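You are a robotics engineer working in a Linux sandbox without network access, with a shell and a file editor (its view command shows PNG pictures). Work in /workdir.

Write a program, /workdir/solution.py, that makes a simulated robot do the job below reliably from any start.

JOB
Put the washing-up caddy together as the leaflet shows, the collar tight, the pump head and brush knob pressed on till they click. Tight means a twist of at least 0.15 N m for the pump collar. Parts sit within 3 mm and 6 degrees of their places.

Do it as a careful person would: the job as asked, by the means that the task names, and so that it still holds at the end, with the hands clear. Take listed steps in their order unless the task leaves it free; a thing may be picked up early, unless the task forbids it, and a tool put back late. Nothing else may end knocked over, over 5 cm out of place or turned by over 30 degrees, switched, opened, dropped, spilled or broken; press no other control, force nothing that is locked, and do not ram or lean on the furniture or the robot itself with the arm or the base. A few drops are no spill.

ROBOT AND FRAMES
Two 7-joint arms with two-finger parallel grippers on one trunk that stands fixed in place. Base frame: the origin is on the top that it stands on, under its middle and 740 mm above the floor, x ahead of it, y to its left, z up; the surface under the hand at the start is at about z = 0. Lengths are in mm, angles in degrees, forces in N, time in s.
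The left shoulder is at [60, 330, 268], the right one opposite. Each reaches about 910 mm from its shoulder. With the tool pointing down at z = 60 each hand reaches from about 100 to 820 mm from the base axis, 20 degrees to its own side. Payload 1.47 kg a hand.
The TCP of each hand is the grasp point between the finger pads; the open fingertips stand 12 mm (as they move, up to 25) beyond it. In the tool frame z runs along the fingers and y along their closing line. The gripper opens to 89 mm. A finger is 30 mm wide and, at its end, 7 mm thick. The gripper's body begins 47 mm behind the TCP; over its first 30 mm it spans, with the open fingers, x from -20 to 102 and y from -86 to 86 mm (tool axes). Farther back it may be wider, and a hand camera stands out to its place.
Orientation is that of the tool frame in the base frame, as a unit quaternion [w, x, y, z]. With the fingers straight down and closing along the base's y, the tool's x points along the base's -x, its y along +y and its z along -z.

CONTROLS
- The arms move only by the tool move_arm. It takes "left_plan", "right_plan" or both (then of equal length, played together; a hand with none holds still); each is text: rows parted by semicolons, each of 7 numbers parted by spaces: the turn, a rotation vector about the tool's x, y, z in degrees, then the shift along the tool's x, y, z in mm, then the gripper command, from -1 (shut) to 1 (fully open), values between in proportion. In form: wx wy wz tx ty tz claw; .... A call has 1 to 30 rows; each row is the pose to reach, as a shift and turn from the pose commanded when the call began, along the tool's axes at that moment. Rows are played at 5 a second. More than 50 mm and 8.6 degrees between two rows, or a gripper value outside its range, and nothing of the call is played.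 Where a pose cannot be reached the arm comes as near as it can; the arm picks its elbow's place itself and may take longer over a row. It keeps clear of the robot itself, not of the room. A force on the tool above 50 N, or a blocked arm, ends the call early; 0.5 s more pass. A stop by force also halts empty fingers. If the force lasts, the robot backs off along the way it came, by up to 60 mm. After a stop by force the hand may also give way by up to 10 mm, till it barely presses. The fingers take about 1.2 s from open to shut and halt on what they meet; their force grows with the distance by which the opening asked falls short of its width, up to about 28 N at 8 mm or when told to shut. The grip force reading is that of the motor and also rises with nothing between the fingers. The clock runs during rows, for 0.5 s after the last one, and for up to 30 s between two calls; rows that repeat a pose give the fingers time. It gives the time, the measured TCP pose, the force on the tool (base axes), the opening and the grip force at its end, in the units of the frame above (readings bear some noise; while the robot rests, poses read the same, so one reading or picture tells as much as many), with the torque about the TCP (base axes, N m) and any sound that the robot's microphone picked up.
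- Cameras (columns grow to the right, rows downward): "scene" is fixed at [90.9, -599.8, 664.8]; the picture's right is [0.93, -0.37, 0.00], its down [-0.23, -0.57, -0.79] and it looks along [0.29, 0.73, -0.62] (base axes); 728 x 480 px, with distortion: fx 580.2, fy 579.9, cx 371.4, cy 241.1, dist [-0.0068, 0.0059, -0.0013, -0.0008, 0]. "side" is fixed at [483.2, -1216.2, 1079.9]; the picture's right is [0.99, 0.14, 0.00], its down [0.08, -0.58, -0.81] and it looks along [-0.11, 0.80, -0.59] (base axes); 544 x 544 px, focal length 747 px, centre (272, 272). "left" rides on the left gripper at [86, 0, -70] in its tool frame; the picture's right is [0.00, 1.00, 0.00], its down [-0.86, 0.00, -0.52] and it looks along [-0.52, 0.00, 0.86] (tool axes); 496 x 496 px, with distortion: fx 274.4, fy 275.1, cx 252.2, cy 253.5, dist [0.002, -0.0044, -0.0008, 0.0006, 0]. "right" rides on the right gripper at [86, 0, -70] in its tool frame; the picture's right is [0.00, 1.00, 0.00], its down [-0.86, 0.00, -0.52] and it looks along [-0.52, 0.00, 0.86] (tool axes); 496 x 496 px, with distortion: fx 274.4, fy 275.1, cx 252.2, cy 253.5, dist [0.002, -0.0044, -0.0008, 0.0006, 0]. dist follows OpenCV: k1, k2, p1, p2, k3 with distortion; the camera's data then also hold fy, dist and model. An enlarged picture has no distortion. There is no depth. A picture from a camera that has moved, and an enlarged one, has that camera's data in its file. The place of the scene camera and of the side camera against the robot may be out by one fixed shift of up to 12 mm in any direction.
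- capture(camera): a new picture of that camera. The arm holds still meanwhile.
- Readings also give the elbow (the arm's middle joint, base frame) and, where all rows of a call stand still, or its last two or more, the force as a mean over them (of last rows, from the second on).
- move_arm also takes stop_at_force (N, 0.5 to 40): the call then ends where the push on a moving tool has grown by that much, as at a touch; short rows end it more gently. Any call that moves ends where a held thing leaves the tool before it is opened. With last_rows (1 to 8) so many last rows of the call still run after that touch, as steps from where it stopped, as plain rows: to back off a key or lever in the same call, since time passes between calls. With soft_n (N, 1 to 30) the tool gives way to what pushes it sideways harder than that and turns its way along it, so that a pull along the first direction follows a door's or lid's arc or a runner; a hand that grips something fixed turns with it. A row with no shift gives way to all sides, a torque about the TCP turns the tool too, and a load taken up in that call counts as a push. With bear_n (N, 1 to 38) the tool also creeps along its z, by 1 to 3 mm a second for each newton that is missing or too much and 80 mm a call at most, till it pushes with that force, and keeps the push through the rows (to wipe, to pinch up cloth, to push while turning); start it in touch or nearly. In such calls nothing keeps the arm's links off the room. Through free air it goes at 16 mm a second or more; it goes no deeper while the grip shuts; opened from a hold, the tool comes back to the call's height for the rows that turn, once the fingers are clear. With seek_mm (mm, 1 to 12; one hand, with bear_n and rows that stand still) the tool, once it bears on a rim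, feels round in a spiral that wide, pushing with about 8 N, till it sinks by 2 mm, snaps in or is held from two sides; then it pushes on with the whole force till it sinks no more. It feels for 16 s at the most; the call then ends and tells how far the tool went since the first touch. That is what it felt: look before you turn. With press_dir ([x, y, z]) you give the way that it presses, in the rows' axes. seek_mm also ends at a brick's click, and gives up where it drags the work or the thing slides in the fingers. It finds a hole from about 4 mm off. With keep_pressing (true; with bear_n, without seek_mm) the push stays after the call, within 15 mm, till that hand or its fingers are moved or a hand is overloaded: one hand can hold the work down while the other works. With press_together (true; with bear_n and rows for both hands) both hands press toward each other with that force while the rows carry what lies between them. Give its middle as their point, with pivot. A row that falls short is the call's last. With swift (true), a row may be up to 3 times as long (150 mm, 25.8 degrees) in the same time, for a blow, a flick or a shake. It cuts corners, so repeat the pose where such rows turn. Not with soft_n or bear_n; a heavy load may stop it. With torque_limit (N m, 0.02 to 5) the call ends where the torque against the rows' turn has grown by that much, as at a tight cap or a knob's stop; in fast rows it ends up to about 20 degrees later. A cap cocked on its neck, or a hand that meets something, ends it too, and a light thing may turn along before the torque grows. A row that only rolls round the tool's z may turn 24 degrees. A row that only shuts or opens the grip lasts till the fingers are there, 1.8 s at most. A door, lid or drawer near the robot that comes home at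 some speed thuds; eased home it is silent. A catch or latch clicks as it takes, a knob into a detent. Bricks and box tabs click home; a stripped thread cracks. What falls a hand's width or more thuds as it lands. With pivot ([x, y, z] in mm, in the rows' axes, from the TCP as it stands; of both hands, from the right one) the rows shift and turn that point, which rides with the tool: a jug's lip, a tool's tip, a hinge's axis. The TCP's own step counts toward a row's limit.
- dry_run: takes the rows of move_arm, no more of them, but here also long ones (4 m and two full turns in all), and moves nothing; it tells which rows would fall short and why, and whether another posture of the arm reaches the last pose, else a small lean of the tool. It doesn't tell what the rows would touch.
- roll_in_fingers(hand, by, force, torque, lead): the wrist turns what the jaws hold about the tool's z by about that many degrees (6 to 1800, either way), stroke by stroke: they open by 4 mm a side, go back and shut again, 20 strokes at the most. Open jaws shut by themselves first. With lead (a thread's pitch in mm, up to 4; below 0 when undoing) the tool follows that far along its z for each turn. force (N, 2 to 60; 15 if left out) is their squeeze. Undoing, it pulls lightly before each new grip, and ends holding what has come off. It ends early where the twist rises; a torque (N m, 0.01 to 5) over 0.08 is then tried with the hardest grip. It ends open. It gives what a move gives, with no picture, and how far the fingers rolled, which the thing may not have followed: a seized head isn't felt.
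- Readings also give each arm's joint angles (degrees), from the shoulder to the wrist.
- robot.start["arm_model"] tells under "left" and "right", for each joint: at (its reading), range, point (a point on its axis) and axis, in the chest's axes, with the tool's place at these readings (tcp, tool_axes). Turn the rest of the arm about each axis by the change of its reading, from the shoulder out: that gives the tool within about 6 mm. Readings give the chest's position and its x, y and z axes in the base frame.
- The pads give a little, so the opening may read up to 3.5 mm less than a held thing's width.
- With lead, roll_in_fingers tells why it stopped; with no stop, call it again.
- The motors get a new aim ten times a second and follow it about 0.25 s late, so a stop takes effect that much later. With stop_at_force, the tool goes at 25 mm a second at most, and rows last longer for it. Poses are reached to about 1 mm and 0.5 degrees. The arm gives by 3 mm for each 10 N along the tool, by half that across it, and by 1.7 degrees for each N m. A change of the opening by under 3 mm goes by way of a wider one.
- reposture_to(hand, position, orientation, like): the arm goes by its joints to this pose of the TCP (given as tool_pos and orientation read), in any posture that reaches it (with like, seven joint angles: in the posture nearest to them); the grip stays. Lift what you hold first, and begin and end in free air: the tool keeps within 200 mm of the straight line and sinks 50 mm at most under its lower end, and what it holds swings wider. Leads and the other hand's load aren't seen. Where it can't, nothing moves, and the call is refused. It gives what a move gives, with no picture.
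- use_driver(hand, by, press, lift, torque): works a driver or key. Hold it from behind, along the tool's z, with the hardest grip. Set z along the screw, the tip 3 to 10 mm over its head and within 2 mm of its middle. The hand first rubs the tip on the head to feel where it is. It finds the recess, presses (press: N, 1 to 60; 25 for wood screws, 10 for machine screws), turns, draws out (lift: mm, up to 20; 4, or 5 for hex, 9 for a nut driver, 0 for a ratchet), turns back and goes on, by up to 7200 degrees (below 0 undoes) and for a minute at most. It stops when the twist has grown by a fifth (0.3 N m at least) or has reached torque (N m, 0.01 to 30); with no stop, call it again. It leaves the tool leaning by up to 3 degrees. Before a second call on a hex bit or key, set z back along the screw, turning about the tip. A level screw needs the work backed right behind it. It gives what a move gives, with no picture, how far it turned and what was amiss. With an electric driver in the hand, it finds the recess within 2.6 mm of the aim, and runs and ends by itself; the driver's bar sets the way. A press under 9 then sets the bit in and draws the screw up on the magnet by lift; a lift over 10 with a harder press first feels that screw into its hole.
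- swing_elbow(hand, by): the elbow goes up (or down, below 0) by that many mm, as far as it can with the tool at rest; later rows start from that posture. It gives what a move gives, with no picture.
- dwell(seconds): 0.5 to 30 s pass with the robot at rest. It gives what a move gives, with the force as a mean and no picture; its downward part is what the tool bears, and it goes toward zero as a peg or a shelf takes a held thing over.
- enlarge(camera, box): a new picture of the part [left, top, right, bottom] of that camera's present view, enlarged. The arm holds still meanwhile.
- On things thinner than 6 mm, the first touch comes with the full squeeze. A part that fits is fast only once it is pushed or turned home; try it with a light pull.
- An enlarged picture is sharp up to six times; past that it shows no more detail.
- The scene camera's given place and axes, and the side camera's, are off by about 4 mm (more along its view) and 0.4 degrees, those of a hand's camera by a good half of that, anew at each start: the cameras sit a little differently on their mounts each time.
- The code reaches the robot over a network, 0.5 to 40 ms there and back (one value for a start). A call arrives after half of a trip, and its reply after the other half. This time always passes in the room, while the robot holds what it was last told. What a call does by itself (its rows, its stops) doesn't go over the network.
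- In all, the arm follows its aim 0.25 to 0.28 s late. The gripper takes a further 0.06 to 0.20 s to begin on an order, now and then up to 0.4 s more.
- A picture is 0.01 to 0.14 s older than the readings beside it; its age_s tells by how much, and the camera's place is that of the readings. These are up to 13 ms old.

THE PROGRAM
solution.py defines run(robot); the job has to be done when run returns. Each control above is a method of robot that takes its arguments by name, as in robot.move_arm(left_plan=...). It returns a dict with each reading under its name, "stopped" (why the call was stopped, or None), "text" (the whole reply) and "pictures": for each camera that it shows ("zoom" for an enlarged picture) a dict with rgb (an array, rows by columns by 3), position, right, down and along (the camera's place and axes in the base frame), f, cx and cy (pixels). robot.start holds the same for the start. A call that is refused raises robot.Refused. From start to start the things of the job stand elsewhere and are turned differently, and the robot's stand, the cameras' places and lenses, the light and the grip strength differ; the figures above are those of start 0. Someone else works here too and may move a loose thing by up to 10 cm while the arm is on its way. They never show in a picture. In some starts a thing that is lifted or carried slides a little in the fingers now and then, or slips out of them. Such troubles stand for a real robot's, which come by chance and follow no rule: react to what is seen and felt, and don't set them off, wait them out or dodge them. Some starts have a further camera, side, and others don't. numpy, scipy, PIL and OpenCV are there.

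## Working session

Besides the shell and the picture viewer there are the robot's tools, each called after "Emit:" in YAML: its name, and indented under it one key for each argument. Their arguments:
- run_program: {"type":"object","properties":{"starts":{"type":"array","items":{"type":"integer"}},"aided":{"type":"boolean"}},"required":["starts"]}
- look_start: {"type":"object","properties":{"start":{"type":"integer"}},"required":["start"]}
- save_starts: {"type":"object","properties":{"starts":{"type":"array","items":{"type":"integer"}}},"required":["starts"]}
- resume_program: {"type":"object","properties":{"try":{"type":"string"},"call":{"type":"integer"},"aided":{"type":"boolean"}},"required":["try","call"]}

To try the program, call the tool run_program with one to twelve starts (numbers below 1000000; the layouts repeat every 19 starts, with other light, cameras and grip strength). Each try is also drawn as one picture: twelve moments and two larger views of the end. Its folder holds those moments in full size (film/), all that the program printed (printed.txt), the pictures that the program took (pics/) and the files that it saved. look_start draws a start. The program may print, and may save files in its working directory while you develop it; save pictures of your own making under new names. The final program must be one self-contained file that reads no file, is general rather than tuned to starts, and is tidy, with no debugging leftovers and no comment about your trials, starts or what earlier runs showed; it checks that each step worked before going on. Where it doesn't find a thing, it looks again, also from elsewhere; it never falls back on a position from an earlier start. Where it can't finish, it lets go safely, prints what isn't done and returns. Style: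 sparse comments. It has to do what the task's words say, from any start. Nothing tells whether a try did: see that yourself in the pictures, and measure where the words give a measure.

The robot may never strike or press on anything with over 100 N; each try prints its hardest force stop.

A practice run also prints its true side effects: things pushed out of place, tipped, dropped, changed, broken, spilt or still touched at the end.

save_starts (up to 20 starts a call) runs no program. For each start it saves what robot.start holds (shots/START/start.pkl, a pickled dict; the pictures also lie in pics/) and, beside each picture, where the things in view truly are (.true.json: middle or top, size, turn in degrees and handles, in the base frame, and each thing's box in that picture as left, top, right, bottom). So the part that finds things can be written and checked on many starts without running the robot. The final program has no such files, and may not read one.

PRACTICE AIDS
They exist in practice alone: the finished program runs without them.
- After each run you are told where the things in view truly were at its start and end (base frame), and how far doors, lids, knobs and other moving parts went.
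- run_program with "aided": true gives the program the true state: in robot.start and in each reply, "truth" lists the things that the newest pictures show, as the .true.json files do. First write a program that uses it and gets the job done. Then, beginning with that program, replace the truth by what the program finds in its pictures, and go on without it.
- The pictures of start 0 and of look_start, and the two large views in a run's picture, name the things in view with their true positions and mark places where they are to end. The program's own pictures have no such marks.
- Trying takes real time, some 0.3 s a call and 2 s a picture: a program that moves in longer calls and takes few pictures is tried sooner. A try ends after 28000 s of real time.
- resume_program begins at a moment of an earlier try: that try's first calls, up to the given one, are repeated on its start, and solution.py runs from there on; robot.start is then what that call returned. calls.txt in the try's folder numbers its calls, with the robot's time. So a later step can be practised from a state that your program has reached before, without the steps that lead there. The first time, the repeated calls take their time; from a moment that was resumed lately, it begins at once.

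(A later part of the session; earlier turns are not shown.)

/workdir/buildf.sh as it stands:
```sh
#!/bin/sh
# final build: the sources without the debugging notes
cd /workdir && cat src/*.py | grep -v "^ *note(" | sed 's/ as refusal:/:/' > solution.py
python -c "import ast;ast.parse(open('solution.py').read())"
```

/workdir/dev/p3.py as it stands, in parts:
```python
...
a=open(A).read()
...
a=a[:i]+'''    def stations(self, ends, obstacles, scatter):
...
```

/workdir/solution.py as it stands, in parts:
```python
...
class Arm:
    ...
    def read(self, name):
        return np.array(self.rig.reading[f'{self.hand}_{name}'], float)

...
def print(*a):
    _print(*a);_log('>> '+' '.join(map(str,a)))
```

```bash
cd /workdir && cat src/10_geom.py src/20_kin.py src/25_solid.py src/30_mesh.py
```

```text
import collections
import copy
import functools
import itertools

import cv2
import numpy as np
from scipy import ndimage
from scipy.optimize import least_squares
from scipy.sparse.csgraph import dijkstra
from scipy.spatial.transform import Rotation

X, Y, Z = np.eye(3)
HANDS = ('left', 'right')


# ---------------------------------------------------------------- geometry

def dot(a, b):
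    return np.einsum('...i,...i', a, b)


def cross(a, b):
    a, b = np.asarray(a), np.asarray(b)
    return a.take([1, 2, 0], -1) * b.take([2, 0, 1], -1) - a.take([2, 0, 1], -1) * b.take([1, 2, 0], -1)


def length(v):
    return np.sqrt(dot(v, v))


def unit(v):
    v = np.asarray(v, float)
    return v / (length(v)[..., None] + 1e-12)


def rot(axis, degrees):
    """Rotation matrices about one axis, for one angle or an array of them."""
    a = np.radians(np.asarray(degrees, float))[..., None, None]
    k = cross(np.eye(3), unit(axis))
    return np.eye(3) + np.sin(a) * k + (1 - np.cos(a)) * (k @ k)


def rotvec(R):
    return Rotation.from_matrix(R).as_rotvec(degrees=True)


def from_rotvec(w):
    return Rotation.from_rotvec(w, degrees=True).as_matrix()


def pose(p=(0, 0, 0), R=np.eye(3)):
    p, R = np.asarray(p, float), np.asarray(R, float)
    T = np.zeros(np.broadcast_shapes(p.shape[:-1], R.shape[:-2]) + (4, 4))
    T[..., :3, :3], T[..., :3, 3], T[..., 3, 3] = R, p, 1
    return T


def turn(axis, degrees):
    return pose(R=rot(axis, degrees))


def inv(T):
    R = np.swapaxes(T[..., :3, :3], -1, -2)
    return pose(-(R @ T[..., :3, 3:])[..., 0], R)


def apply(T, points):
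    return np.asarray(points, float) @ np.swapaxes(T[..., :3, :3], -1, -2) + (
        T[..., None, :3, 3] if T.ndim > 2 else T[:3, 3])


def shifted(T, v):
    return pose(T[..., :3, 3] + v, T[..., :3, :3])


def angle(a, b):
    return np.degrees(np.arccos(np.clip(np.sum(unit(a) * unit(b), -1), -1, 1)))


def wrap(degrees, period=360):
    return (degrees + period / 2) % period - period / 2


def heading(v):
    return np.degrees(np.arctan2(v[1], v[0]))


def align(a, b):
    """The smallest rotation that takes direction a to direction b."""
    axis = cross(a, b)
    if length(axis) < 1e-9:
        axis = cross(a, [0.6, 0.64, 0.48])
    return rot(axis, angle(a, b))


def gap(A, B):
    """Distance and angle between two poses."""
    return length(A[:3, 3] - B[:3, 3]), length(rotvec(A[:3, :3].T @ B[:3, :3]))


def between(A, B, s):
    return pose(A[:3, 3] + s * (B[:3, 3] - A[:3, 3]), A[:3, :3] @ from_rotvec(s * rotvec(A[:3, :3].T @ B[:3, :3])))


def about(point, R):
    """Turns about a point."""
    return pose(point - R @ point, R)


def lattice(*axes):
    return np.stack(np.meshgrid(*axes, indexing='ij'), -1).reshape(-1, len(axes))


def steps(half, step):
    return np.arange(-int(half / step), int(half / step) + 1) * step


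def orthonormal(R):
    u, _, vt = np.linalg.svd(R)
    return u @ vt


DOWN = np.diag([-1.0, 1.0, -1.0])
CAMERA = pose([85.8, 0, -70.6], from_rotvec([-24.4, -24.4, 87.6]))


# ---------------------------------------------------------------- kinematics

def swing(axis, a, b):
    """The turn about axis that brings a nearest to b."""
    along = (a @ axis) * (b @ axis)
    return np.degrees(np.arctan2(cross(a, b) @ axis, np.sum(a * b, -1) - along))


def swing_twice(u, v, a, b, sign):
    """Turns about the square axes u and v (v first) that take a to b, and where they exist."""
    a, b = unit(a), unit(b)
    rest = 1 - (b @ u) ** 2 - (a @ v) ** 2
    c = (b @ u)[..., None] * u + (a @ v)[..., None] * v + (sign * np.sqrt(np.abs(rest)))[..., None] * cross(u, v)
    return swing(u, c, b), swing(v, a, c), rest > 0


class Chain:
    """One arm as seven screw axes in the base frame."""

    def __init__(self, model, chest):
        self.zero = np.array(model['at'], float)
        self.low, self.high = np.array(model['range'], float).T
        self.points = apply(chest, model['point'])
        self.axes = unit(np.array(model['axis']) @ chest[:3, :3].T)
        self.tool = chest @ pose(model['tcp'], orthonormal(np.array(model['tool_axes']).T))
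        self.shoulder, self.elbow, self.wrist = self.points[[1, 3, 5]]
        self.twists = pose(cross(self.points, self.axes), cross(np.eye(3), self.axes[:, None])) - np.diag([0, 0, 0, 1])

    def joint(self, i, change):
        a = np.radians(change)[..., None, None]
        return np.eye(4) + np.sin(a) * self.twists[i] + (1 - np.cos(a)) * (self.twists[i] @ self.twists[i])

    def links(self, q):
        turns = self.joint(slice(7), np.asarray(q, float) - self.zero)
        return list(itertools.accumulate(np.moveaxis(turns, -3, 0), np.matmul))

    def forward(self, q):
        return self.links(q)[-1] @ self.tool

    def jacobian(self, q):
        """The tool's pose, and how it changes with each joint."""
        links = np.stack(self.links(q), -3)
        tool = links[..., 6, :, :] @ self.tool
        axes = dot(links[..., :3, :3], self.axes[:, None])
        points = dot(links[..., :3, :3], self.points[:, None]) + links[..., :3, 3]
        shift = np.radians(cross(axes, tool[..., None, :3, 3] - points))
        return tool, np.swapaxes(np.concatenate([shift, axes], -1), -1, -2)

    def postures(self, T, step=5.0):
        """All postures that reach T, sampled along the last joint."""
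        last = np.repeat(np.arange(self.low[6] + 2, self.high[6], step) - self.zero[6], 4)
        wrist_sign, shoulder_sign = np.resize([1, -1], len(last)), np.resize([1, 1, -1, -1], len(last))
        A = T @ inv(self.tool) @ self.joint(6, -last)
        reach = length(apply(A, [self.wrist])[:, 0] - self.shoulder)
        axis = self.axes[3]
        upper, fore = self.shoulder - self.elbow, self.wrist - self.elbow
        cos = (upper @ upper + fore @ fore - reach ** 2) / (2 * length(upper) * length(fore))
        now = swing(axis, upper, fore)
        d4 = np.sign(now) * np.degrees(np.arccos(np.clip(cos, -1, 1))) - now
        a = apply(inv(A), [self.shoulder])[:, 0] - self.wrist
        b = apply(self.joint(3, -d4), [self.shoulder])[:, 0] - self.wrist
        d5, d6, ok = swing_twice(self.axes[4], self.axes[5], a, b, wrist_sign)
        R = A[:, :3, :3] @ np.swapaxes(rot(axis, d4) @ rot(self.axes[4], d5) @ rot(self.axes[5], d6), 1, 2)
        d1, d2, ok2 = swing_twice(self.axes[0], self.axes[1], np.tile(self.axes[2], (len(last), 1)),
                                  R @ self.axes[2], shoulder_sign)
        R = np.swapaxes(rot(self.axes[0], d1) @ rot(self.axes[1], d2), 1, 2) @ R
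        d3 = swing(self.axes[2], axis, R @ axis)
        middle = (self.low + self.high) / 2
        q = middle + wrap(np.stack([d1, d2, d3, d4, d5, d6, last], 1) + self.zero - middle)
        return q[ok & ok2 & (np.abs(cos) < 1) & (self.margin(q) > 0)]

    def margin(self, q):
        return np.minimum(q - self.low, self.high - q).min(-1)

    def follow(self, q, T, steps=4):
        """The postures that the least joint motion leads to when the tool goes straight to T."""
        q = np.array(q, float)
        for left in list(range(steps, 0, -1)) + [1]:
            now, J = self.jacobian(q)
            error = np.concatenate([(T - now)[..., :3, 3], rotvec((T @ inv(now))[..., :3, :3])], -1) / left
            Jt = np.swapaxes(J, -1, -2)
            q = q + (Jt @ np.linalg.solve(J @ Jt + 1e-3 * np.eye(6), error[..., None]))[..., 0]
        return q


# ---------------------------------------------------------------- collision shapes

class Solids:
    """Convex pieces, each a box swept by a disc in its xy plane and by a ball."""

    def __init__(self, frames=np.zeros((0, 4, 4)), sizes=()):
        self.frames, self.sizes = np.asarray(frames, float), np.reshape(sizes, (-1, 5)).astype(float)
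        self.half = self.sizes[:, :3] + self.sizes[:, 3:4] * [1, 1, 0] + self.sizes[:, 4:]

    def __add__(self, other):
        lead = np.broadcast_shapes(self.frames.shape[:-3], other.frames.shape[:-3])
        frames = [np.broadcast_to(s.frames, lead + s.frames.shape[-3:]) for s in (self, other)]
        return Solids(np.concatenate(frames, -3), np.vstack([self.sizes, other.sizes]))

    def at(self, T):
        return Solids(T[..., None, :, :] @ self.frames, self.sizes)

    def grown(self, by):
        return Solids(self.frames, self.sizes + [0, 0, 0, 0, by])

    def above(self, z):
        """The pieces that reach higher than z."""
        tall = self.frames[:, 2, 3] + dot(np.abs(self.frames[:, 2, :3]), self.half) > z
        return Solids(self.frames[tall], self.sizes[tall])

    def clearance(self, other, limit=40.0):
        """A lower bound of the distance to the other solids, for each placing of these."""
        lead = self.frames.shape[:-3]
        if not self.frames.size or not other.frames.size:
            return np.full(lead, float(limit))
        mine, back = self.frames.reshape(-1, len(self.sizes), 4, 4), inv(other.frames)
        local = np.moveaxis(apply(back, mine[..., :3, 3].reshape(-1, 3)), 0, 1)
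        far = length(np.maximum(np.abs(local) - other.half, 0)).reshape(len(mine), -1, len(other.sizes))
        pairs = np.array(np.nonzero(far < length(self.half)[:, None] + limit))
        result = np.full(len(mine), float(limit))
        for k, i, j in np.array_split(pairs, pairs.shape[1] // 2000 + 1, 1):
            np.minimum.at(result, k, separation(back[j] @ mine[k, i], self.sizes[i], other.sizes[j]))
        return result.reshape(lead)

    def hides(self, eye, points):
        """Which of the points are out of sight from eye; the camera's own housing does not count."""
        back = inv(self.frames)
        start = apply(back, [eye])
        run = apply(back, points) - start + 1e-9
        a, b = (-self.half[:, None] - start) / run, (self.half[:, None] - start) / run
        enter = np.maximum(np.minimum(a, b).max(2), 30 / length(points - eye))
        leave = np.minimum(np.maximum(a, b).min(2), 1)
        i, j = np.nonzero(enter < leave)
        share = enter[i, j, None] + (leave - enter)[i, j, None] * np.linspace(0, 1, 7)
        out = np.maximum(np.abs(start[i] + share[..., None] * run[i, j, None]) - self.sizes[i, None, :3], 0)
        across = np.maximum(np.hypot(out[..., 0], out[..., 1]) - self.sizes[i, 3:4], 0)
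        hidden = np.zeros(len(points), bool)
        hidden[j[(np.hypot(across, out[..., 2]) <= self.sizes[i, 4:] + 1e-6).any(1)]] = True
        return hidden


def separation(T, a, b):
    """The widest gap along a few axes between pieces a, placed at T, and pieces b at the origin."""
    R, p = T[:, :3, :3], T[:, :3, 3]
    own = np.swapaxes(R, 1, 2)
    near = p
    for _ in range(3):
        far = np.clip(near, -b[:, :3], b[:, :3])
        near = p + np.einsum('nij,nj->ni', R, np.clip(np.einsum('nij,nj->ni', own, far - p), -a[:, :3], a[:, :3]))
    link = near - far
    round_a = link - own[:, 2] * np.sum(link * own[:, 2], 1, keepdims=True)
    axes = unit(np.concatenate([own, np.broadcast_to(np.eye(3), own.shape),
                                cross(own[:, :, None], np.eye(3)).reshape(-1, 9, 3),
                                np.stack([link, link * [1, 1, 0], round_a], 1)], 1) + 1e-9)
    width = 0
    for n, size in ((np.abs(axes @ R), a), (np.abs(axes), b)):
        width = width + (n @ size[:, :3, None])[..., 0] + np.hypot(n[..., 0], n[..., 1]) * size[:, 3:4] + size[:, 4:]
    return (np.abs(axes @ p[..., None])[..., 0] - width).max(1)


def box(low, high, corner=0.0):
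    half = np.abs(np.subtract(high, low)) / 2
    return Solids([pose(np.add(low, high) / 2)], [*(half - [corner, corner, 0]), corner, 0])


def drum(radius, low, high):
    return box([-radius, -radius, low], [radius, radius, high], radius)


def rod(a, b, radius):
    run = np.subtract(b, a)
    return Solids([pose(np.add(a, b) / 2, align(Z, run))], [0, 0, length(run) / 2, 0, radius])


def joined(solids):
    return sum(solids, Solids())


def tip_reach(opening):
    """How far the fingertips stand beyond the TCP."""
    return np.sqrt(55 ** 2 - (opening / 2 - 9) ** 2) - 30


@functools.lru_cache(None)
def finger_solids(opening):
    y, tip = opening / 2, tip_reach(opening)
    one = box([-15, y, tip - 42], [15, y + 7, tip]) + box([-10, y + 1, tip - 45], [10, y + 13, tip - 6])
    return one + one.at(turn(Z, 180))


@functools.lru_cache(None)
def palm_solids(opening):
    y, tip = opening / 2, tip_reach(opening)
    links = (box([-16, y + 3, tip - 56], [16, y + 20, tip - 36]) + box([-14, y - 2, -75], [14, y + 33, tip - 50])
             + box([-12, 30, -100], [12, 54 + 0.74 * y, -40 - 0.35 * y]))
    return (links + links.at(turn(Z, 180)) + box([-21, -45, -100], [28, 45, -46], 8)
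            + box([-37, -51, -152], [38, 51, -90], 22) + box([-57, -18, -119], [-30, 18, -78])
            + box([-15, -15, -30], [15, 15, 0]).at(CAMERA) + rod([90, 0, -85], [37, 0, -120], 9)
            + box([-39, -54, -182], [39, 54, -150], 30))


def hand_solids(opening):
    return finger_solids(round(opening)) + palm_solids(round(opening))


def link_solids(chain):
    """Solids for the links that follow some of the joints, as they stand at the chain's zero."""
    point, axis = chain.points, chain.axes
    fore, down = axis[4] * np.sign(axis[4] @ (point[5] - point[3])), chain.tool[:3, 2]
    return {1: rod(point[1] - 60 * axis[1], point[1] + 60 * axis[1], 60) + rod(point[1], point[2], 62),
            3: rod(point[3] - 55 * axis[3], point[3] + 55 * axis[3], 62) + rod(point[3], point[5] - 240 * fore, 60),
            4: rod(point[5] - 260 * fore, point[5] - 150 * fore, 48)
            + rod(point[5] - 150 * fore - 15 * axis[5], point[5] - 55 * axis[5], 46)
            + rod(point[5] - 55 * axis[5], point[5] + 10 * axis[5], 44),
            5: rod(point[6] - 65 * down, point[6] - 110 * down, 42) + rod(point[5], point[6] - 90 * down, 42)}


# ---------------------------------------------------------------- shapes

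def loft(rings, bottom=True, top=True):
    """Triangles through rings of equally many points, listed from bottom to top, anticlockwise."""
    rings = np.asarray(rings, float)
    n, m = rings.shape[:2]
    i, j = np.meshgrid(np.arange(n - 1), np.arange(m), indexing='ij')
    a, b = (i * m + j).ravel(), (i * m + (j + 1) % m).ravel()
    k = np.arange(1, m - 1)
    faces = [np.stack([a, b, b + m], 1), np.stack([a, b + m, a + m], 1)]
    faces += bottom * [np.stack([0 * k, k + 1, k], 1)] + top * [np.stack([0 * k, k, k + 1], 1) + (n - 1) * m]
    return rings.reshape(-1, 3)[np.concatenate(faces)]


def lathe(profile, closed=True, sides=24):
    a = np.arange(sides) * 2 * np.pi / sides
    k = 2 / (1 + np.cos(np.pi / sides))
    return loft([np.stack([k * r * np.cos(a), k * r * np.sin(a), z + 0 * a], 1) for r, z in profile], closed, closed)


def outline(half_x, half_y, corner, z):
    a = np.radians([0, 30, 60, 90]) if corner else np.zeros(1)
    return np.concatenate([np.stack([sx * (half_x - corner) + corner * np.cos(a + k * np.pi / 2),
                                     sy * (half_y - corner) + corner * np.sin(a + k * np.pi / 2), z + 0 * a], 1)
                           for k, (sx, sy) in enumerate([(1, 1), (-1, 1), (-1, -1), (1, -1)])])


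def block(low, high, corner=0.0, edge=0.0, top=True):
    """A box with rounded upright edges (corner) and rounded top and bottom edges (edge)."""
    middle, half = np.add(low, high) / 2, np.subtract(high, low) / 2
    a = np.radians([0, 30, 60, 90]) if edge else np.zeros(1)
    levels = list(zip(edge * (1 - np.sin(a)), half[2] - edge * (1 - np.cos(a))))
    levels = [(inset, -z) for inset, z in levels] + levels[::-1]
    return middle + loft([outline(half[0] - inset, half[1] - inset, corner and max(corner - inset, 0.05), z)
                          for inset, z in levels], top=top)


def tube(path, radius, sides=12):
    """A round bar along a path in the yz plane."""
    path = np.asarray(path, float)
    legs = unit(np.diff(path, axis=0))
    across = cross(unit(np.vstack([legs[:1], legs]) + np.vstack([legs, legs[-1:]])), X)
    a = np.arange(sides)[:, None] * 2 * np.pi / sides
    return loft([p + radius * (np.cos(a) * X + np.sin(a) * n) for p, n in zip(path, across)])


class Mesh:
    """Triangles, and the edges among them that show in a picture: creases and outlines."""

    def __init__(self, *pieces, marks=(), crease=40):
        triangles = np.concatenate(pieces)
        self.vertices, faces = np.unique(np.round(triangles.reshape(-1, 3), 4), axis=0, return_inverse=True)
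        self.faces = faces.reshape(-1, 3)
        self.normals = unit(cross(triangles[:, 1] - triangles[:, 0], triangles[:, 2] - triangles[:, 0]))
        self.planes = dot(self.normals, triangles[:, 0])
        pairs = np.sort(self.faces[:, [[0, 1], [1, 2], [2, 0]]].reshape(-1, 2), 1)
        order = np.lexsort(pairs.T)
        same = np.flatnonzero((pairs[order[1:]] == pairs[order[:-1]]).all(1))
        sides = np.stack([order[same], order[same + 1]], 1) // 3
        bend = angle(self.normals[sides[:, 0]], self.normals[sides[:, 1]])
        self.edges = self.vertices[pairs[order[same]][bend > 1]]
        self.sides, self.sharp = sides[bend > 1], bend[bend > 1] > crease
        self.marks = np.concatenate([np.stack([m, np.roll(m, -1, 0)], 1) for m in marks] or [np.zeros((0, 2, 3))])
        self.middle = (self.vertices.min(0) + self.vertices.max(0)) / 2
        self.radius = length(self.vertices - self.middle).max()

    def facing(self, eye):
        return self.normals @ eye > self.planes

    def hides(self, eye, points, slack=0.4):
        """Which of the points lie behind this shape, seen from eye."""
        front = self.facing(eye)
        corners = (self.vertices - eye)[self.faces[front]]
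        walls = unit(cross(corners[:, [1, 2, 0]], corners)).astype(np.float32)
        ways = unit(points - eye)
        inside = ways.astype(np.float32) @ walls.transpose(1, 2, 0) > -1e-6
        i, j = np.nonzero(inside[0] & inside[1] & inside[2])
        normals = self.normals[front][j]
        under = self.planes[front][j] - dot(points[i], normals)
        hidden = np.zeros(len(points), bool)
        hidden[i[under > slack * np.maximum(-dot(ways[i], normals), 0.25)]] = True
        return hidden

    def contour(self, eye, count):
        """Up to count visible edge points, and their directions."""
        front = self.facing(eye)[self.sides]
        rim = front[:, 0] != front[:, 1]
        shown = rim | self.sharp & front[:, 0]
        edges = np.concatenate([self.edges[shown], self.marks])
        runs = edges[:, 1] - edges[:, 0]
        lengths = length(cross(runs, unit(edges[:, 0] - eye))) + 1e-9
        ends = np.cumsum(lengths)
        at = (np.arange(count) + 0.5) * ends[-1] / count
        k = np.searchsorted(ends, at)
        points = edges[k, 1] - runs[k] * ((ends[k] - at) / lengths[k])[:, None]
        seen = ~self.hides(eye, points)
        return points[seen], unit(runs[k][seen])
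```

```bash
cd /workdir && cat src/60_arm.py
```

```text
# ---------------------------------------------------------------- arms

MARGIN = 14.0
JOINT_EFFORT = np.array([1, 1, 1, 1, 0.7, 0.7, 0.4])
JOINT_REACH = np.radians([650, 650, 450, 550, 300, 300, 140])
Grasp = collections.namedtuple('Grasp', 'tool width cost firm')


class Trouble(Exception):
    """A step that did not work; the part is looked for and taken up anew."""


class Arm:
    def __init__(self, rig, hand):
        self.rig, self.hand = rig, hand
        start = rig.reading
        self.chain = Chain(start['arm_model'][hand], pose(start['chest position'], np.transpose(start['chest axes'])))
        self.links = link_solids(self.chain)
        self.column = (drum(64, 0, 14) + drum(50, 0, 300)).at(pose(self.chain.shoulder * [1, 1, 0]))
        self.side = np.sign(self.chain.shoulder[1])
        self.aim, self.asked = self.tool, self.width
        self.part = self.grasp = self.held_width = self.firm = self.table_colour = None
        self.lens = start['pictures'][hand]
        self.pixels = len(self.lens['rgb'])
        self.mount = self.offset = np.eye(4)
        self.refused = self.shunned = np.zeros((0, 7))
        self.trail = collections.deque(maxlen=14)
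        postures = self.chain.postures(pose([320, 500 * self.side, 380], rot(Z, -60 * self.side) @ DOWN))
        self.home = postures[np.argmin(self.strain(postures))]

    def read(self, name):
        return np.array(self.rig.reading[f'{self.hand}_{name}'], float)

    @property
    def tool(self):
        return pose(self.read('tool_pos'), Rotation.from_quat(np.roll(self.read('orientation'), -1)).as_matrix())

    @property
    def joints(self):
        return self.read('joint angles')

    @property
    def width(self):
        return float(self.read('width'))

    @property
    def other(self):
        return next(arm for arm in self.rig.arms if arm is not self)

    def load(self):
        """The hand with what it holds, in the tool frame."""
        return hand_solids(self.width) + (self.part.solids.at(self.grasp) if self.part else Solids())

    def body(self, q=None, load=None):
        links = self.chain.links(self.joints if q is None else q)
        hand = (self.load() if load is None else load).at(links[6] @ self.chain.tool)
        return hand + joined(solids.at(links[i]) for i, solids in self.links.items())

    def blinds(self):
        return self.body(load=Solids()) + hand_solids(self.width).at(self.tool) + self.column

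    def clearance(self, q, obstacles, load=None):
        """How far the arm keeps from the obstacles; from itself, any gap counts as ample."""
        load = self.load() if load is None else load
        links = self.chain.links(q)
        tool = links[6] @ self.chain.tool
        end = load.at(tool) + self.links[4].at(links[4]) + self.links[5].at(links[5])
        own = np.min([end.at(inv(links[1])).clearance(self.links[1].grown(26), 1)]
                     + [load.at(inv(links[i]) @ tool).clearance(self.links[i], 1) for i in (3, 4)], 0)
        free = np.minimum(self.body(q, load).clearance(obstacles), end.clearance(self.column))
        return np.where(own > 0, free, np.minimum(free, MARGIN - 1 + own / 2))

    def allowed(self, q):
        """Which postures are unlike those that the robot would not take."""
        return (np.abs(q[:, None] - self.refused).max(2) > 4).all(1)

    def shun(self, q):
        self.shunned = np.vstack([self.shunned, q])

    def strain(self, q):
        """How awkward postures are: near a joint's end, twisted, or with the elbow low."""
        elbow = apply(self.chain.links(q)[2], [self.chain.elbow])[..., 0, :]
        twist = np.abs(q[..., [0, 2, 4]])
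        return (3 * np.maximum(25 - self.chain.margin(q), 0) + 0.2 * (565 - elbow[..., 2])
                + twist @ [0, 0.25, 0.1] + np.maximum(twist - [90, 55, 75], 0) @ [0.3, 0.5, 1.0])

    def effort(self, q):
        return length((q - self.joints) * JOINT_EFFORT)

    def bother(self, T):
        """A quick guess at how awkward a tool pose is."""
        outward = unit((T[:3, 3] - self.chain.shoulder) * [1, 1, 0])
        return (0.3 * max(angle(T[:3, 0], outward) - 105, 0) + 0.02 * angle(T[:3, 0], self.tool[:3, 0])
                + 0.1 * angle(T[:3, 2], outward - 2 * Z) + self.rig.whim())

    def posture(self, T, obstacles, load=None, margin=MARGIN, then=()):
        """The easiest free posture for T, from which the tool can go straight on to other poses; and its cost."""
        x, y, _ = apply(T, -200 * Z)
        behind_trunk = x < 40 and self.side * y < 40
        if behind_trunk or load is not None and load.at(T).clearance(obstacles, margin) < margin:
            return None, np.inf
        postures = self.chain.postures(T)
        postures = postures[(self.chain.margin(postures) > 6) & self.allowed(postures)]
        if not len(postures):
            return None, np.inf
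        cost = (self.strain(postures) + 0.25 * self.effort(postures) + 2 * self.rig.whim()
                + 100 * (np.abs(postures[:, None] - self.shunned).max(2) < 25).sum(1))
        order = np.argsort(cost)
        for some in (order[:4], order[4::4]):
            if len(some):
                good = self.clearance(postures[some], obstacles, load) >= margin
                for further in then:
                    if good.any():
                        q = self.chain.follow(postures[some], further)
                        good &= (self.chain.margin(q) > 5) & (np.abs(q - postures[some]).max(1) < 50)
                        good &= self.clearance(q, obstacles, Solids()) >= MARGIN
                if good.any():
                    return postures[some[good][0]], cost[some[good][0]]
        return None, np.inf

    def stations(self, ends, obstacles, scatter):
        """Free postures that a way between two others might go through."""
        tools, random = self.chain.forward(ends), self.rig.random
        lifts = [[up * Z - back * T[:3, 2] for T in tools]
                 for up, back in ((25, 0), (50, 0), (85, 0), (130, 0), (200, 0), (300, 0), (0, 50), (60, 110))]
        tight = ends[self.clearance(ends, obstacles) < MARGIN + 1.5]
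        if len(tight):
            lifts += [2 * [rot(Z, a) @ [35, 0, 25]] for a in range(0, 360, 45)]
        lifted = self.chain.follow(np.tile(ends, (len(lifts), 1)), shifted(tools, np.array(lifts)).reshape(-1, 4, 4))
        nudged = tight[:, None] + 14 * np.vstack([np.eye(7), -np.eye(7)])
        known = np.vstack([lifted, *nudged, self.home, *self.trail])
        blends = random.uniform(size=(60, 7))
        mixed = random.choice(known, 60) * blends + random.choice(known, 60) * (1 - blends)
        stations = np.vstack([known, mixed + random.normal(0, scatter, mixed.shape)])
        x, _, z = self.chain.forward(stations)[:, :3, 3].T
        stations = stations[(self.chain.margin(stations) > 4) & (x > -150) & (z < 700)]
        return stations[self.clearance(stations, obstacles) >= MARGIN]

    def passable(self, a, b, obstacles, room_a, room_b):
        """Whether the straight line of the joints is free; near its ends, the room that is there will do."""
        travel = np.abs(b - a) @ JOINT_REACH
        share = np.linspace(0, 1, int(travel / 18) + 2)
        needed = np.minimum(np.minimum(room_a + 0.1 * travel * share, room_b + 0.1 * travel * (1 - share)), MARGIN)
        q = a + share[:, None] * (b - a)
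        return self.allowed(q[1:]).all() and all((self.clearance(q[some], obstacles) >= needed[some]).all()
                                                 for some in (slice(len(q) // 16, None, len(q) // 8 + 1), slice(None)))

    def route(self, goal, obstacles):
        """Postures to go through, in straight lines of the joints, on a short free way to the goal."""
        ends = np.array([self.joints, goal])
        for scatter in (12, 25, 35, 45):
            nodes = np.vstack([ends, self.stations(ends, obstacles, scatter)])
            room = np.r_[self.clearance(ends, obstacles) - 1.5, np.full(len(nodes) - 2, MARGIN)]
            cost, checked = length((nodes[:, None] - nodes) * JOINT_EFFORT) + 6, set()
            for _ in range(250):
                distance, before = dijkstra(cost, indices=1, return_predecessors=True)
                if distance[0] > 1e5:
                    break
                way = [0]
                while way[-1] != 1:
                    way.append(before[way[-1]])
                for i, j in set(zip(way, way[1:])) - checked:
                    if not self.passable(nodes[i], nodes[j], obstacles, room[i], room[j]):
                        cost[i, j] = cost[j, i] = 1e6
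                        break
                    checked.add((i, j))
                else:
                    return nodes[way]
        return None

    def reposture(self, q, T, halvings=3):
        """Goes straight by the joints to q, which reaches T; what the robot refuses is tried in halves."""
        try:
            reply = self.call(T, 'reposture_to', hand=self.hand, position=T[:3, 3].tolist(), like=q.tolist(),
                              orientation=np.roll(Rotation.from_matrix(T[:3, :3]).as_quat(), 1).tolist())
        except self.rig.robot.Refused as refusal:
            note('refused', self.hand, q.round(), refusal)
            if halvings and self.effort(q) > 15:
                half = (self.joints + q) / 2
                return all(self.reposture(*stop, halvings - 1) for stop in ((half, self.chain.forward(half)), (q, T)))
            self.refused = np.vstack([self.refused, q])
            return False
        if reply['stopped']:
            raise Trouble(f'the {self.hand} arm was stopped on its way: {reply["stopped"]}')
        self.trail.append(self.joints)
        return np.abs(self.joints - q).max() < 20

    def travel(self, goal, T=None):
        """Goes to a posture, ending exactly at T if that is given. Tells whether it got there."""
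        for _ in range(3):
            way = self.route(goal, self.rig.obstacles(self))
            if way is None:
                break
            stops = [a + share * (b - a) for a, b in zip(way, way[1:])
                     for share in np.linspace(0, 1, int(np.max(np.abs(b - a) * JOINT_EFFORT) / 45) + 2)[1:]]
            for q in stops:
                if not self.reposture(q, T if q is stops[-1] and T is not None else self.chain.forward(q)):
                    break
            if self.stands_like(goal):
                return True
        return False

    def stands_like(self, q):
        now, then = self.chain.links(self.joints), self.chain.links(q)
        return gap(now[3], then[3])[1] < 20 and np.less(gap(self.tool, then[6] @ self.chain.tool), (12, 4)).all()

    @property
    def parked(self):
        return self.effort(self.home) < 12

    def park(self):
        if not (self.parked or self.part or self.travel(self.home)):
            if not ((self.other.parked or self.other.travel(self.other.home)) and self.travel(self.home)):
                raise Trouble(f'the {self.hand} arm finds no way back')

    def call(self, goal, control, **arguments):
        """Calls a control and keeps track of the commanded pose, round which the tool lands with some scatter."""
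        start = self.tool
        reply = self.rig.call(control, **arguments)
        tool = self.tool
        if "row's line" in str(reply['stopped']):
            run = (goal - self.aim)[:3, 3]
            self.aim = between(self.aim, goal, np.clip((tool - self.aim)[:3, 3] @ run / (run @ run + 1e-9), 0, 1))
        elif reply['stopped'] or goal is None:
            self.aim = tool
        elif length(self.read('force')) > 3.5:
            self.aim = goal
        else:
            self.aim = tool if np.greater(gap(tool, goal), (5, 1.5)).any() else between(goal, tool, 0.08)
        if self.part and self.part.clicks and 'snap' in reply['text']:
            self.part.fast = True
        self.check_hold(between(start, tool, 0.5))
        self.other.check_hold(self.other.tool)
        return reply

    def check_hold(self, tool):
        if self.part and self.width < self.held_width / 2:
            part, self.part = self.part, None
            part.pose = tool @ self.grasp
            raise Trouble(f'the {part.name} slipped out of the fingers')

    def play(self, rows, **options):
        claw = np.clip(self.asked / 44.5 - 1, -1, 1)
        plan = '; '.join(' '.join(f'{x:.3f}' for x in (*row, claw)) for row in rows)
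        goal = self.aim @ pose(rows[-1][3:], from_rotvec(rows[-1][:3]))
        return self.call(goal, 'move_arm', **{f'{self.hand}_plan': plan}, **options)

    def move(self, T, step=15.0, **options):
        """Goes straight to T in rows of that length."""
        change = inv(self.aim) @ T
        whole = np.concatenate([rotvec(change[:3, :3]), change[:3, 3]])
        count = int(max(length(whole[3:]) / step, length(whole[:3]) / min(step / 2, 8))) + 1
        return self.play(np.linspace(0, whole, min(count, 30) + 1)[1:], **options)

    def go(self, T, step=15.0, **options):
        reply = self.move(T, step, **options)
        if gap(self.tool, T)[0] > 4 and not reply['stopped']:
            reply = self.move(T, 4, stop_at_force=6)
        if gap(self.tool, T)[0] > 6:
            raise Trouble(f'the {self.hand} hand stopped short: {reply["stopped"]}')

    def feel_to(self, T, step):
        """Goes to T where there is little room; nothing should be met on the way."""
        self.move(T, step, stop_at_force=5)
        if gap(self.aim, T)[0] > 2:
            raise Trouble(f'the {self.hand} hand met something on its way')

    def press(self, T, step, force):
        """Goes down to T or till the force is reached, and leaves no load on the tool."""
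        if not self.move(T, step, stop_at_force=force)['stopped'] and self.tool[2, 3] - T[2, 3] > 1.5:
            self.move(shifted(T, (self.tool[2, 3] - T[2, 3] - 0.5) * Z), 3)

    def push(self, way, force):
        """Pushes down what has about that far to go."""
        self.press(shifted(self.aim, -(way + 0.6 * force) * Z), 2, force)

    def grip(self, opening):
        self.asked = opening
        if abs(self.width - opening) > 1.2:
            self.play([np.zeros(6)])

    def hold(self, part, grasp):
        self.part, self.grasp, self.held_width, self.firm = part, inv(grasp.tool), self.width, grasp.firm
        part.fast = False

    @property
    def held(self):
        return Grasp(inv(self.grasp), self.held_width, 0, self.firm)

    def let_go(self, opening):
        """Open the fingers; gives the part that they held."""
        part, self.part = self.part, None
        part.pose = self.tool @ self.grasp
        self.grip(opening)
        return part

    def enlarge(self, low, high):
        reply = self.rig.call('enlarge', camera=self.hand, box=[int(round(x)) for x in (*low, *high)])
        return View(reply['pictures']['zoom'], self, self.blinds() + self.other.blinds() + STAND)

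    def picture(self, centre, size):
        """A picture of a region of that size."""
        seen = apply(inv(self.tool @ CAMERA), centre)
        scale = self.lens['f'] / max(seen[2], 1)
        half = np.clip(size / 2 * scale, self.pixels / 12, self.pixels / 2)
        middle = np.clip(seen[:2] * scale + [self.lens['cx'], self.lens['cy']], half, self.pixels - half)
        return self.enlarge(middle - half, middle + half)

    def panorama(self):
        """Two pictures that cover the view down to the fingers."""
        return [self.enlarge(self.pixels * np.array([left, 0]), self.pixels * np.array([left + 0.6, 0.6]))
                for left in (0, 0.4)]
```

```bash
cd /workdir && cat src/65_plan.py
```

```text
# ---------------------------------------------------------------- choosing grasps

Reach = collections.namedtuple('Reach', 'arm grasp opening before posture cost')
STANDOFF, HOVER = 70.0, 14.0


def backed(T, by):
    """Tool poses drawn back along the fingers."""
    return T @ pose(-np.multiply.outer(by, Z))


@functools.lru_cache(None)
def grasps(part):
    """Ways to hold a part, best first, as the tool's pose in the part's frame; twins are left out."""
    found = []
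    for rank, (width, a, b, closings) in enumerate([*part.holds, *part.handles]):
        line, tip, turns = np.linspace(a, b, 25), tip_reach(width), []
        for y in closings:
            z = unit(y[2] * y - Z + 1e-6 * X)
            turns.append(np.transpose([cross(y, z), y, z]) @ rot(Y, np.arange(-165, 181, 15)))
        places = lattice([0, -6, 6, -11, 11, -13, 13], [0], tip - np.array([-1, 1, 2.5, 4, 5.5, 7, 10, 14, 18]))
        tools = (pose(line[12], np.concatenate(turns))[:, None] @ pose(-places)).reshape(-1, 4, 4)
        touch = apply(inv(tools), line)
        on_pad = (np.abs(touch[..., 0]) < 14) & (touch[..., 2] < tip - 0.5) & (touch[..., 2] > tip - 32)
        span = length(line[0] - line[-1])
        overlap = on_pad.mean(1) * span
        side, _, height = (touch * on_pad[..., None]).sum(1).T / np.maximum(on_pad.sum(1), 1)
        cost = (15 * rank + 0.7 * angle(tools[:, :3, 2], -Z) + 40 * np.maximum(1 - overlap / min(span, 20), 0)
                + 1.5 * np.abs(side) + 4 * np.maximum(7 - (tip - height), 0) + 0.3 * np.maximum(tip - height - 12, 0))
        good = np.flatnonzero((overlap > 5) & (tip - height > 2))
        good = good[finger_solids(round(width + 1.6)).at(backed(tools[good], -0.8)).clearance(part.solids, 1) > 0]
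        good = good[palm_solids(round(width)).at(tools[good]).clearance(part.solids, 4) > 3]
        found += [Grasp(tools[k], width, cost[k], rank < len(part.holds)) for k in good]
    return sorted(found, key=lambda grasp: grasp.cost)


def way_in(tools, opening, obstacles):
    """The clearance of the open hand as it comes to each of these poses along its fingers."""
    way = backed(tools[:, None], np.array([0, 8, 20, 35, 50, STANDOFF]))
    return hand_solids(opening).at(way).clearance(obstacles, 10).min(1)


def way_out(load, T, obstacles, ways=(Z,), most=220):
    """The nearest pose at which the load is well clear, on the straight way from T that scrapes least."""
    distances, ends = np.arange(0, most, 10), []
    for way in ways:
        poses = shifted(T, distances[:, None] * way)
        room = load.at(poses).clearance(obstacles, MARGIN + 4)
        end = np.argmax(room >= room.max() - 1)
        scraping = np.maximum(min(room[0], 2) - room[:end + 1], 0).sum()
        ends.append((distances[end] + 20 * scraping - 10 * room[end], poses[end]))
    return min(ends, key=lambda end: end[0])[1]


def cheapest(reaches):
    """The best of the first few; more are tried while all are costly."""
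    best = None
    for count, reach in enumerate(filter(None, reaches), 1):
        best = min(best or reach, reach, key=lambda each: each.cost)
        if count >= 8 or best.cost < 14 + 6 * count:
            break
    return best


class Planner:
    """Finds ways to take a part up, to pass it from hand to hand and to set it down."""

    def __init__(self, rig, part, goals):
        self.arms, self.part, self.goals = rig.arms, part, goals
        frail = joined(other.solids.at(other.pose) for other in rig.scene.others(part) if other.clicks)
        self.things = TOP + STAND + rig.scene.solids(part) + frail.grown(2) + joined(arm.column for arm in self.arms)
        self.lying, self.cloths, self.least_room = part.solids.at(part.pose), rig.scene.cloths, 1.2
        self.room = {arm: rig.obstacles(arm, parked=True, but=[part]) for arm in self.arms}

    def tools_at(self, places, grasp, upmost, margin):
        """The tool's poses for a grasp of the part at these places, where the shut hand has room."""
        tools = places @ grasp.tool
        tools = tools[tools[:, 2, 2] < upmost]
        return tools[hand_solids(grasp.width).at(tools).clearance(self.things, margin + 1) > margin]

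    @staticmethod
    def crowding(arm, tool, opening):
        """A cost for going so near the robot's own parts that it may refuse to."""
        parts = arm.column + arm.other.column + arm.other.body(arm.other.home, Solids())
        return 10 * (10 - way_in(tool[None], opening, parts.grown(20))[0])

    def taking(self, grasp):
        return self.tools_at(self.part.pose @ self.part.twins, grasp, -0.25, self.least_room)

    def leaving(self, grasp):
        return self.tools_at(self.goals, grasp, 0.3, 2.0)

    def approaches(self, grasp, options, onward):
        """The best way for each arm to one of the options (cost, pose, opening), from where it can go onward."""
        def reaches(arm):
            for cost, T, opening in sorted(options, key=lambda option: option[0] + arm.bother(option[1])):
                before = way_out(hand_solids(opening), backed(T, STANDOFF), self.things + self.cloths, [-T[:3, 2]], 60)
                q, strain = arm.posture(before, self.room[arm] + self.lying, hand_solids(opening),
                                        then=[T, shifted(T, onward)])
                if q is not None:
                    cost += 0.4 * strain + self.crowding(arm, T, opening)
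                    yield Reach(arm, grasp._replace(tool=inv(self.part.pose) @ T), opening, before, q, cost)

        return sorted(filter(None, (cheapest(reaches(arm)) for arm in self.arms)), key=lambda reach: reach.cost)

    def picks(self, grasp):
        """The best way for each arm to take the part where it lies."""
        tools, options = self.taking(grasp), []
        for play in (14, 7):
            opening = min(grasp.width + play, 89)
            free = tools[way_in(tools, opening, self.things + self.lying) > self.least_room]
            over = hand_solids(opening).at(shifted(free, 7 * Z))
            costs = (14 - play + 0.2 * angle(free[:, :3, 2], -Z) + 4 * (8 - over.clearance(self.things, 8))
                     + np.minimum(40, 4 * (5 - over.clearance(self.cloths, 5))))
            options += [(cost, T, opening) for cost, T in zip(costs, free)]
        return self.approaches(grasp, options, 45 * Z)

    def pushes(self, run, floor, walls):
        """Options for setting the shut fingers just behind the part, from where they are free to make that run."""
        ahead, sides = unit(run), steps(18, 6)
        leans = from_rotvec(lattice(steps(30, 15), steps(30, 15), [0]))
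        turns = (leans[:, None] @ rot(Z, heading(run) + np.array([90, -90])) @ DOWN).reshape(-1, 3, 3)
        heights = floor + 2 + np.abs(turns[:, 2]) @ [15, 7, 0]
        tips = pose(apply(self.part.pose, self.part.mark) * [1, 1, 0] + heights[:, None] * Z, turns)
        ends = shifted(backed(tips, tip_reach(0))[:, None], np.outer(sides, cross(Z, ahead))).reshape(-1, 4, 4)
        lines = shifted(ends[:, None], np.outer(np.arange(-self.part.mesh.radius - 25, 0, 3), ahead))
        gaps = finger_solids(0).at(lines).clearance(self.lying, 3)
        tools = lines[np.arange(len(lines)), np.argmax(gaps < 3, 1) - 1]
        room = hand_solids(0).at(shifted(tools[:, None], np.linspace(0, run, 7))).clearance(walls, 6).min(1)
        good = (gaps.min(1) < -3) & (room > 1.5) & (way_in(tools, 0, self.things + self.lying) > 1.2)
        costs = 2 * np.abs(np.resize(sides, len(tools))) + 0.5 * angle(tools[:, :3, 2], -Z) - 4 * room
        return [(cost, T, 0) for cost, T in zip(costs[good], tools[good])]

    def sweep(self):
        """How to push the part away from what it lies against: the way of the shut fingers to it, and their run."""
        part = self.part
        floor = apply(part.pose, part.mesh.vertices)[:, 2].min()
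        walls = (self.things + self.cloths).above(floor + 4)
        runs = np.vstack([rot(Z, np.arange(0, 360, 15)) @ X * far for far in (55, 30)])
        room = part.solids.at(shifted(part.pose, np.linspace(0, runs, 7))).clearance(walls, 25)
        gain = (room[-1] - room[0]) * (room.min(0) > room[0] - 1) * (floor < 40)
        for run in runs[np.argsort(-gain, kind='stable')[:np.sum(gain > 4)]]:
            reaches = self.approaches(Grasp(None, 0, 0, False), self.pushes(run, floor, walls), run)
            if reaches:
                return reaches[0], run
        return None, None

    def placing(self, arm, grasp):
        """The best way for an arm to bring the part, held so, to one of the goals."""
        tools = self.leaving(grasp)
        opening = min(grasp.width + 10, 89)
        down = shifted(tools[:, None], np.arange(0, self.part.entry + 30, 10)[:, None] * Z)
        palm_room = palm_solids(round(grasp.width)).at(down).clearance(self.things, 12).min(1)
        finger_room = finger_solids(round(grasp.width)).at(down).clearance(self.things, 10).min(1)
        room = np.min([way_in(tools, opening, self.things), palm_room, finger_room], 0)
        costs = 5 * np.maximum(7 - room, 0) + 3 * (12 - palm_room)
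        load = hand_solids(grasp.width) + self.part.solids.at(inv(grasp.tool))

        def reaches():
            options = zip(costs[room > 2], tools[room > 2])
            for cost, T in sorted(options, key=lambda option: option[0] + arm.bother(option[1])):
                before = way_out(load, shifted(T, (self.part.entry + HOVER) * Z), self.things + self.cloths)
                q, strain = arm.posture(before, self.room[arm], load, then=[T, backed(T, STANDOFF)])
                if q is not None:
                    cost += 0.4 * strain + self.crowding(arm, T, opening)
                    yield Reach(arm, grasp._replace(tool=T), opening, before, q, cost)

        return cheapest(reaches())

    def direct(self):
        """The best pick from which the same hand can go on to the goal."""
        best, least, tries = None, np.inf, 25
        for grasp in grasps(self.part):
            if grasp.cost + 35 > least or tries == 0:
                break
            if grasp.firm and len(self.taking(grasp)) and len(self.leaving(grasp)):
                tries -= best is not None
                for pick in self.picks(grasp):
                    placing = self.placing(pick.arm, grasp)
                    if placing and grasp.cost + pick.cost + placing.cost < least:
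                        least = grasp.cost + pick.cost + placing.cost
                        best = pick._replace(cost=least)
        return best

    def seconds(self):
        """Plain grasps that leave room at the goal."""
        plain = [grasp for grasp in grasps(self.part) if grasp.firm and grasp.cost < 125 and grasp.tool[2, 2] < 0.1]
        return [grasp for grasp in plain if round(angle(grasp.tool[:3, 2], -Z)) % 30 == 0 and len(self.leaving(grasp))]

    def partners(self, held, most=np.inf):
        """Grasps for a second hand that keep clear of the one that holds the part, best first."""
        fingers = finger_solids(round(held.width)).at(held.tool)
        holder = hand_solids(held.width).at(held.tool)
        leaving = hand_solids(held.width + 14).at(backed(held.tool, np.arange(0, 60, 12)))
        spins = self.part.twins if self.part.period else turn(Z, heading(held.tool[:3, 1]) + np.arange(0, 360, 30))
        for start in range(0, len(self.seconds), 40):
            some = self.seconds[start:start + 40]
            twins = np.array([spins @ grasp.tool for grasp in some])
            clear = {width: finger_solids(round(width)).at(twins).clearance(fingers, 3) > 1.8
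                     for width in {grasp.width for grasp in some}}
            for k, grasp in enumerate(some):
                if grasp.cost > most:
                    return
                tools, opening = twins[k, clear[grasp.width][k]], min(grasp.width + 14, 89)
                if len(tools):
                    tools = tools[way_in(tools, opening, holder) > 1.8]
                    tools = tools[leaving.at(inv(tools)[:, None]).clearance(hand_solids(grasp.width), 3).min(1) > 1.8]
                    for T in tools[np.argsort(-hand_solids(opening).at(backed(tools, 5)).clearance(holder))][:2]:
                        yield grasp._replace(tool=T)

    def indirect(self):
        """The best pick after which the part can be passed to the other hand."""
        firsts, found = [], []
        for grasp in grasps(self.part):
            slip = grasp.cost - 0.7 * angle(grasp.tool[:3, 2], -Z)
            tools = self.taking(grasp) if slip < 130 else ()
            if len(tools):
                firsts.append((slip + 0.8 * angle(tools[:, :3, 2], -Z).min(), grasp))
        for own, grasp in sorted(firsts, key=lambda first: first[0]):
            least = min([pick.cost for pick in found], default=300)
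            if own + 40 > least or len(found) >= 6 and least < 200 or len(found) >= 30:
                break
            partner = next(self.partners(grasp, least - own - 20), None)
            for pick in self.picks(grasp) if partner else ():
                if self.placing(pick.arm.other, partner):
                    found.append(pick._replace(cost=own + pick.cost + partner.cost))
        return min(found, key=lambda pick: pick.cost, default=None)

    def first(self):
        """How to take the part up: so that one hand can fit it, unless that is very awkward."""
        for self.least_room in (1.2, 0.1):
            direct = self.direct()
            indirect = None if direct and direct.cost < 220 else self.indirect()
            if direct or indirect:
                return indirect if not direct or indirect and indirect.cost + 60 < direct.cost else direct
        return None

    def meeting(self, giver, held):
        """Where the hands can meet: the giver's posture there, and the way of the other hand to the part."""
        taker, load = giver.other, giver.load()
        for partner in itertools.islice((grasp for grasp in self.partners(held) if self.placing(taker, grasp)), 6):
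            a, b = held.tool[:3, 2], partner.tool[:3, 2]
            across = unit(a - b)
            under = unit(cross(cross(across, a + b - 0.01 * held.tool[:3, 0]), across))
            upright = np.transpose([-giver.side * Y, -Z, giver.side * X]) @ [across, under, cross(across, under)]
            opening, meetings = min(partner.width + 14, 89), []
            for z, x, yaw, roll in itertools.product((190, 250, 320), (230, 300, 370, 440), (0, 25, -25),
                                                     (0, 45, -45, 90, -90, 135, -135, 180)):
                R = rot(Z, yaw) @ rot(Y, roll) @ upright
                T = pose([x, 0, z] - R @ self.part.mesh.middle, R)
                giving, taking = T @ held.tool, T @ partner.tool
                q, strain = giver.posture(giving, self.room[giver], load, then=[backed(giving, 60)])
                if q is not None:
                    before = backed(taking, STANDOFF)
                    p, more = taker.posture(before, self.room[taker] + giver.body(q), hand_solids(opening),
                                            then=[taking])
                    if p is not None:
                        meetings.append((q, Reach(taker, partner, opening, before, p, strain + more + 0.3 * z)))
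            if meetings:
                return min(meetings, key=lambda meeting: meeting[1].cost)
        return None, None
```

```bash
cd /workdir && ./buildf.sh && grep -n "note(\|pickle\|open(\|truth" solution.py; awk 'length>120{print FILENAME": "FNR}' solution.py; python -m pyflakes solution.py 2>&1 | head; python - <<'E'
import ast,re
src=open('/workdir/solution.py').read();tree=ast.parse(src)
# unused locals
for f in ast.walk(tree):
    if isinstance(f,ast.FunctionDef):
        st={n.id for n in ast.walk(f) if isinstance(n,ast.Name) and isinstance(n.ctx,ast.Store)}|{a.arg for a in f.args.args}
        ld={n.id for n in ast.walk(f) if isinstance(n,ast.Name) and isinstance(n.ctx,ast.Load)}
        u=st-ld-{'_','self'}
        if u: print(f.name,u)
        if len(re.findall(r'\b'+f.name+r'\b',src))<2 and not f.name.startswith('__'): print('unused def',f.name)
E
wc -l solution.py; cp solution.py dev/final_b.py
```

```text
python3.13: No module named pyflakes
2199 solution.py
```

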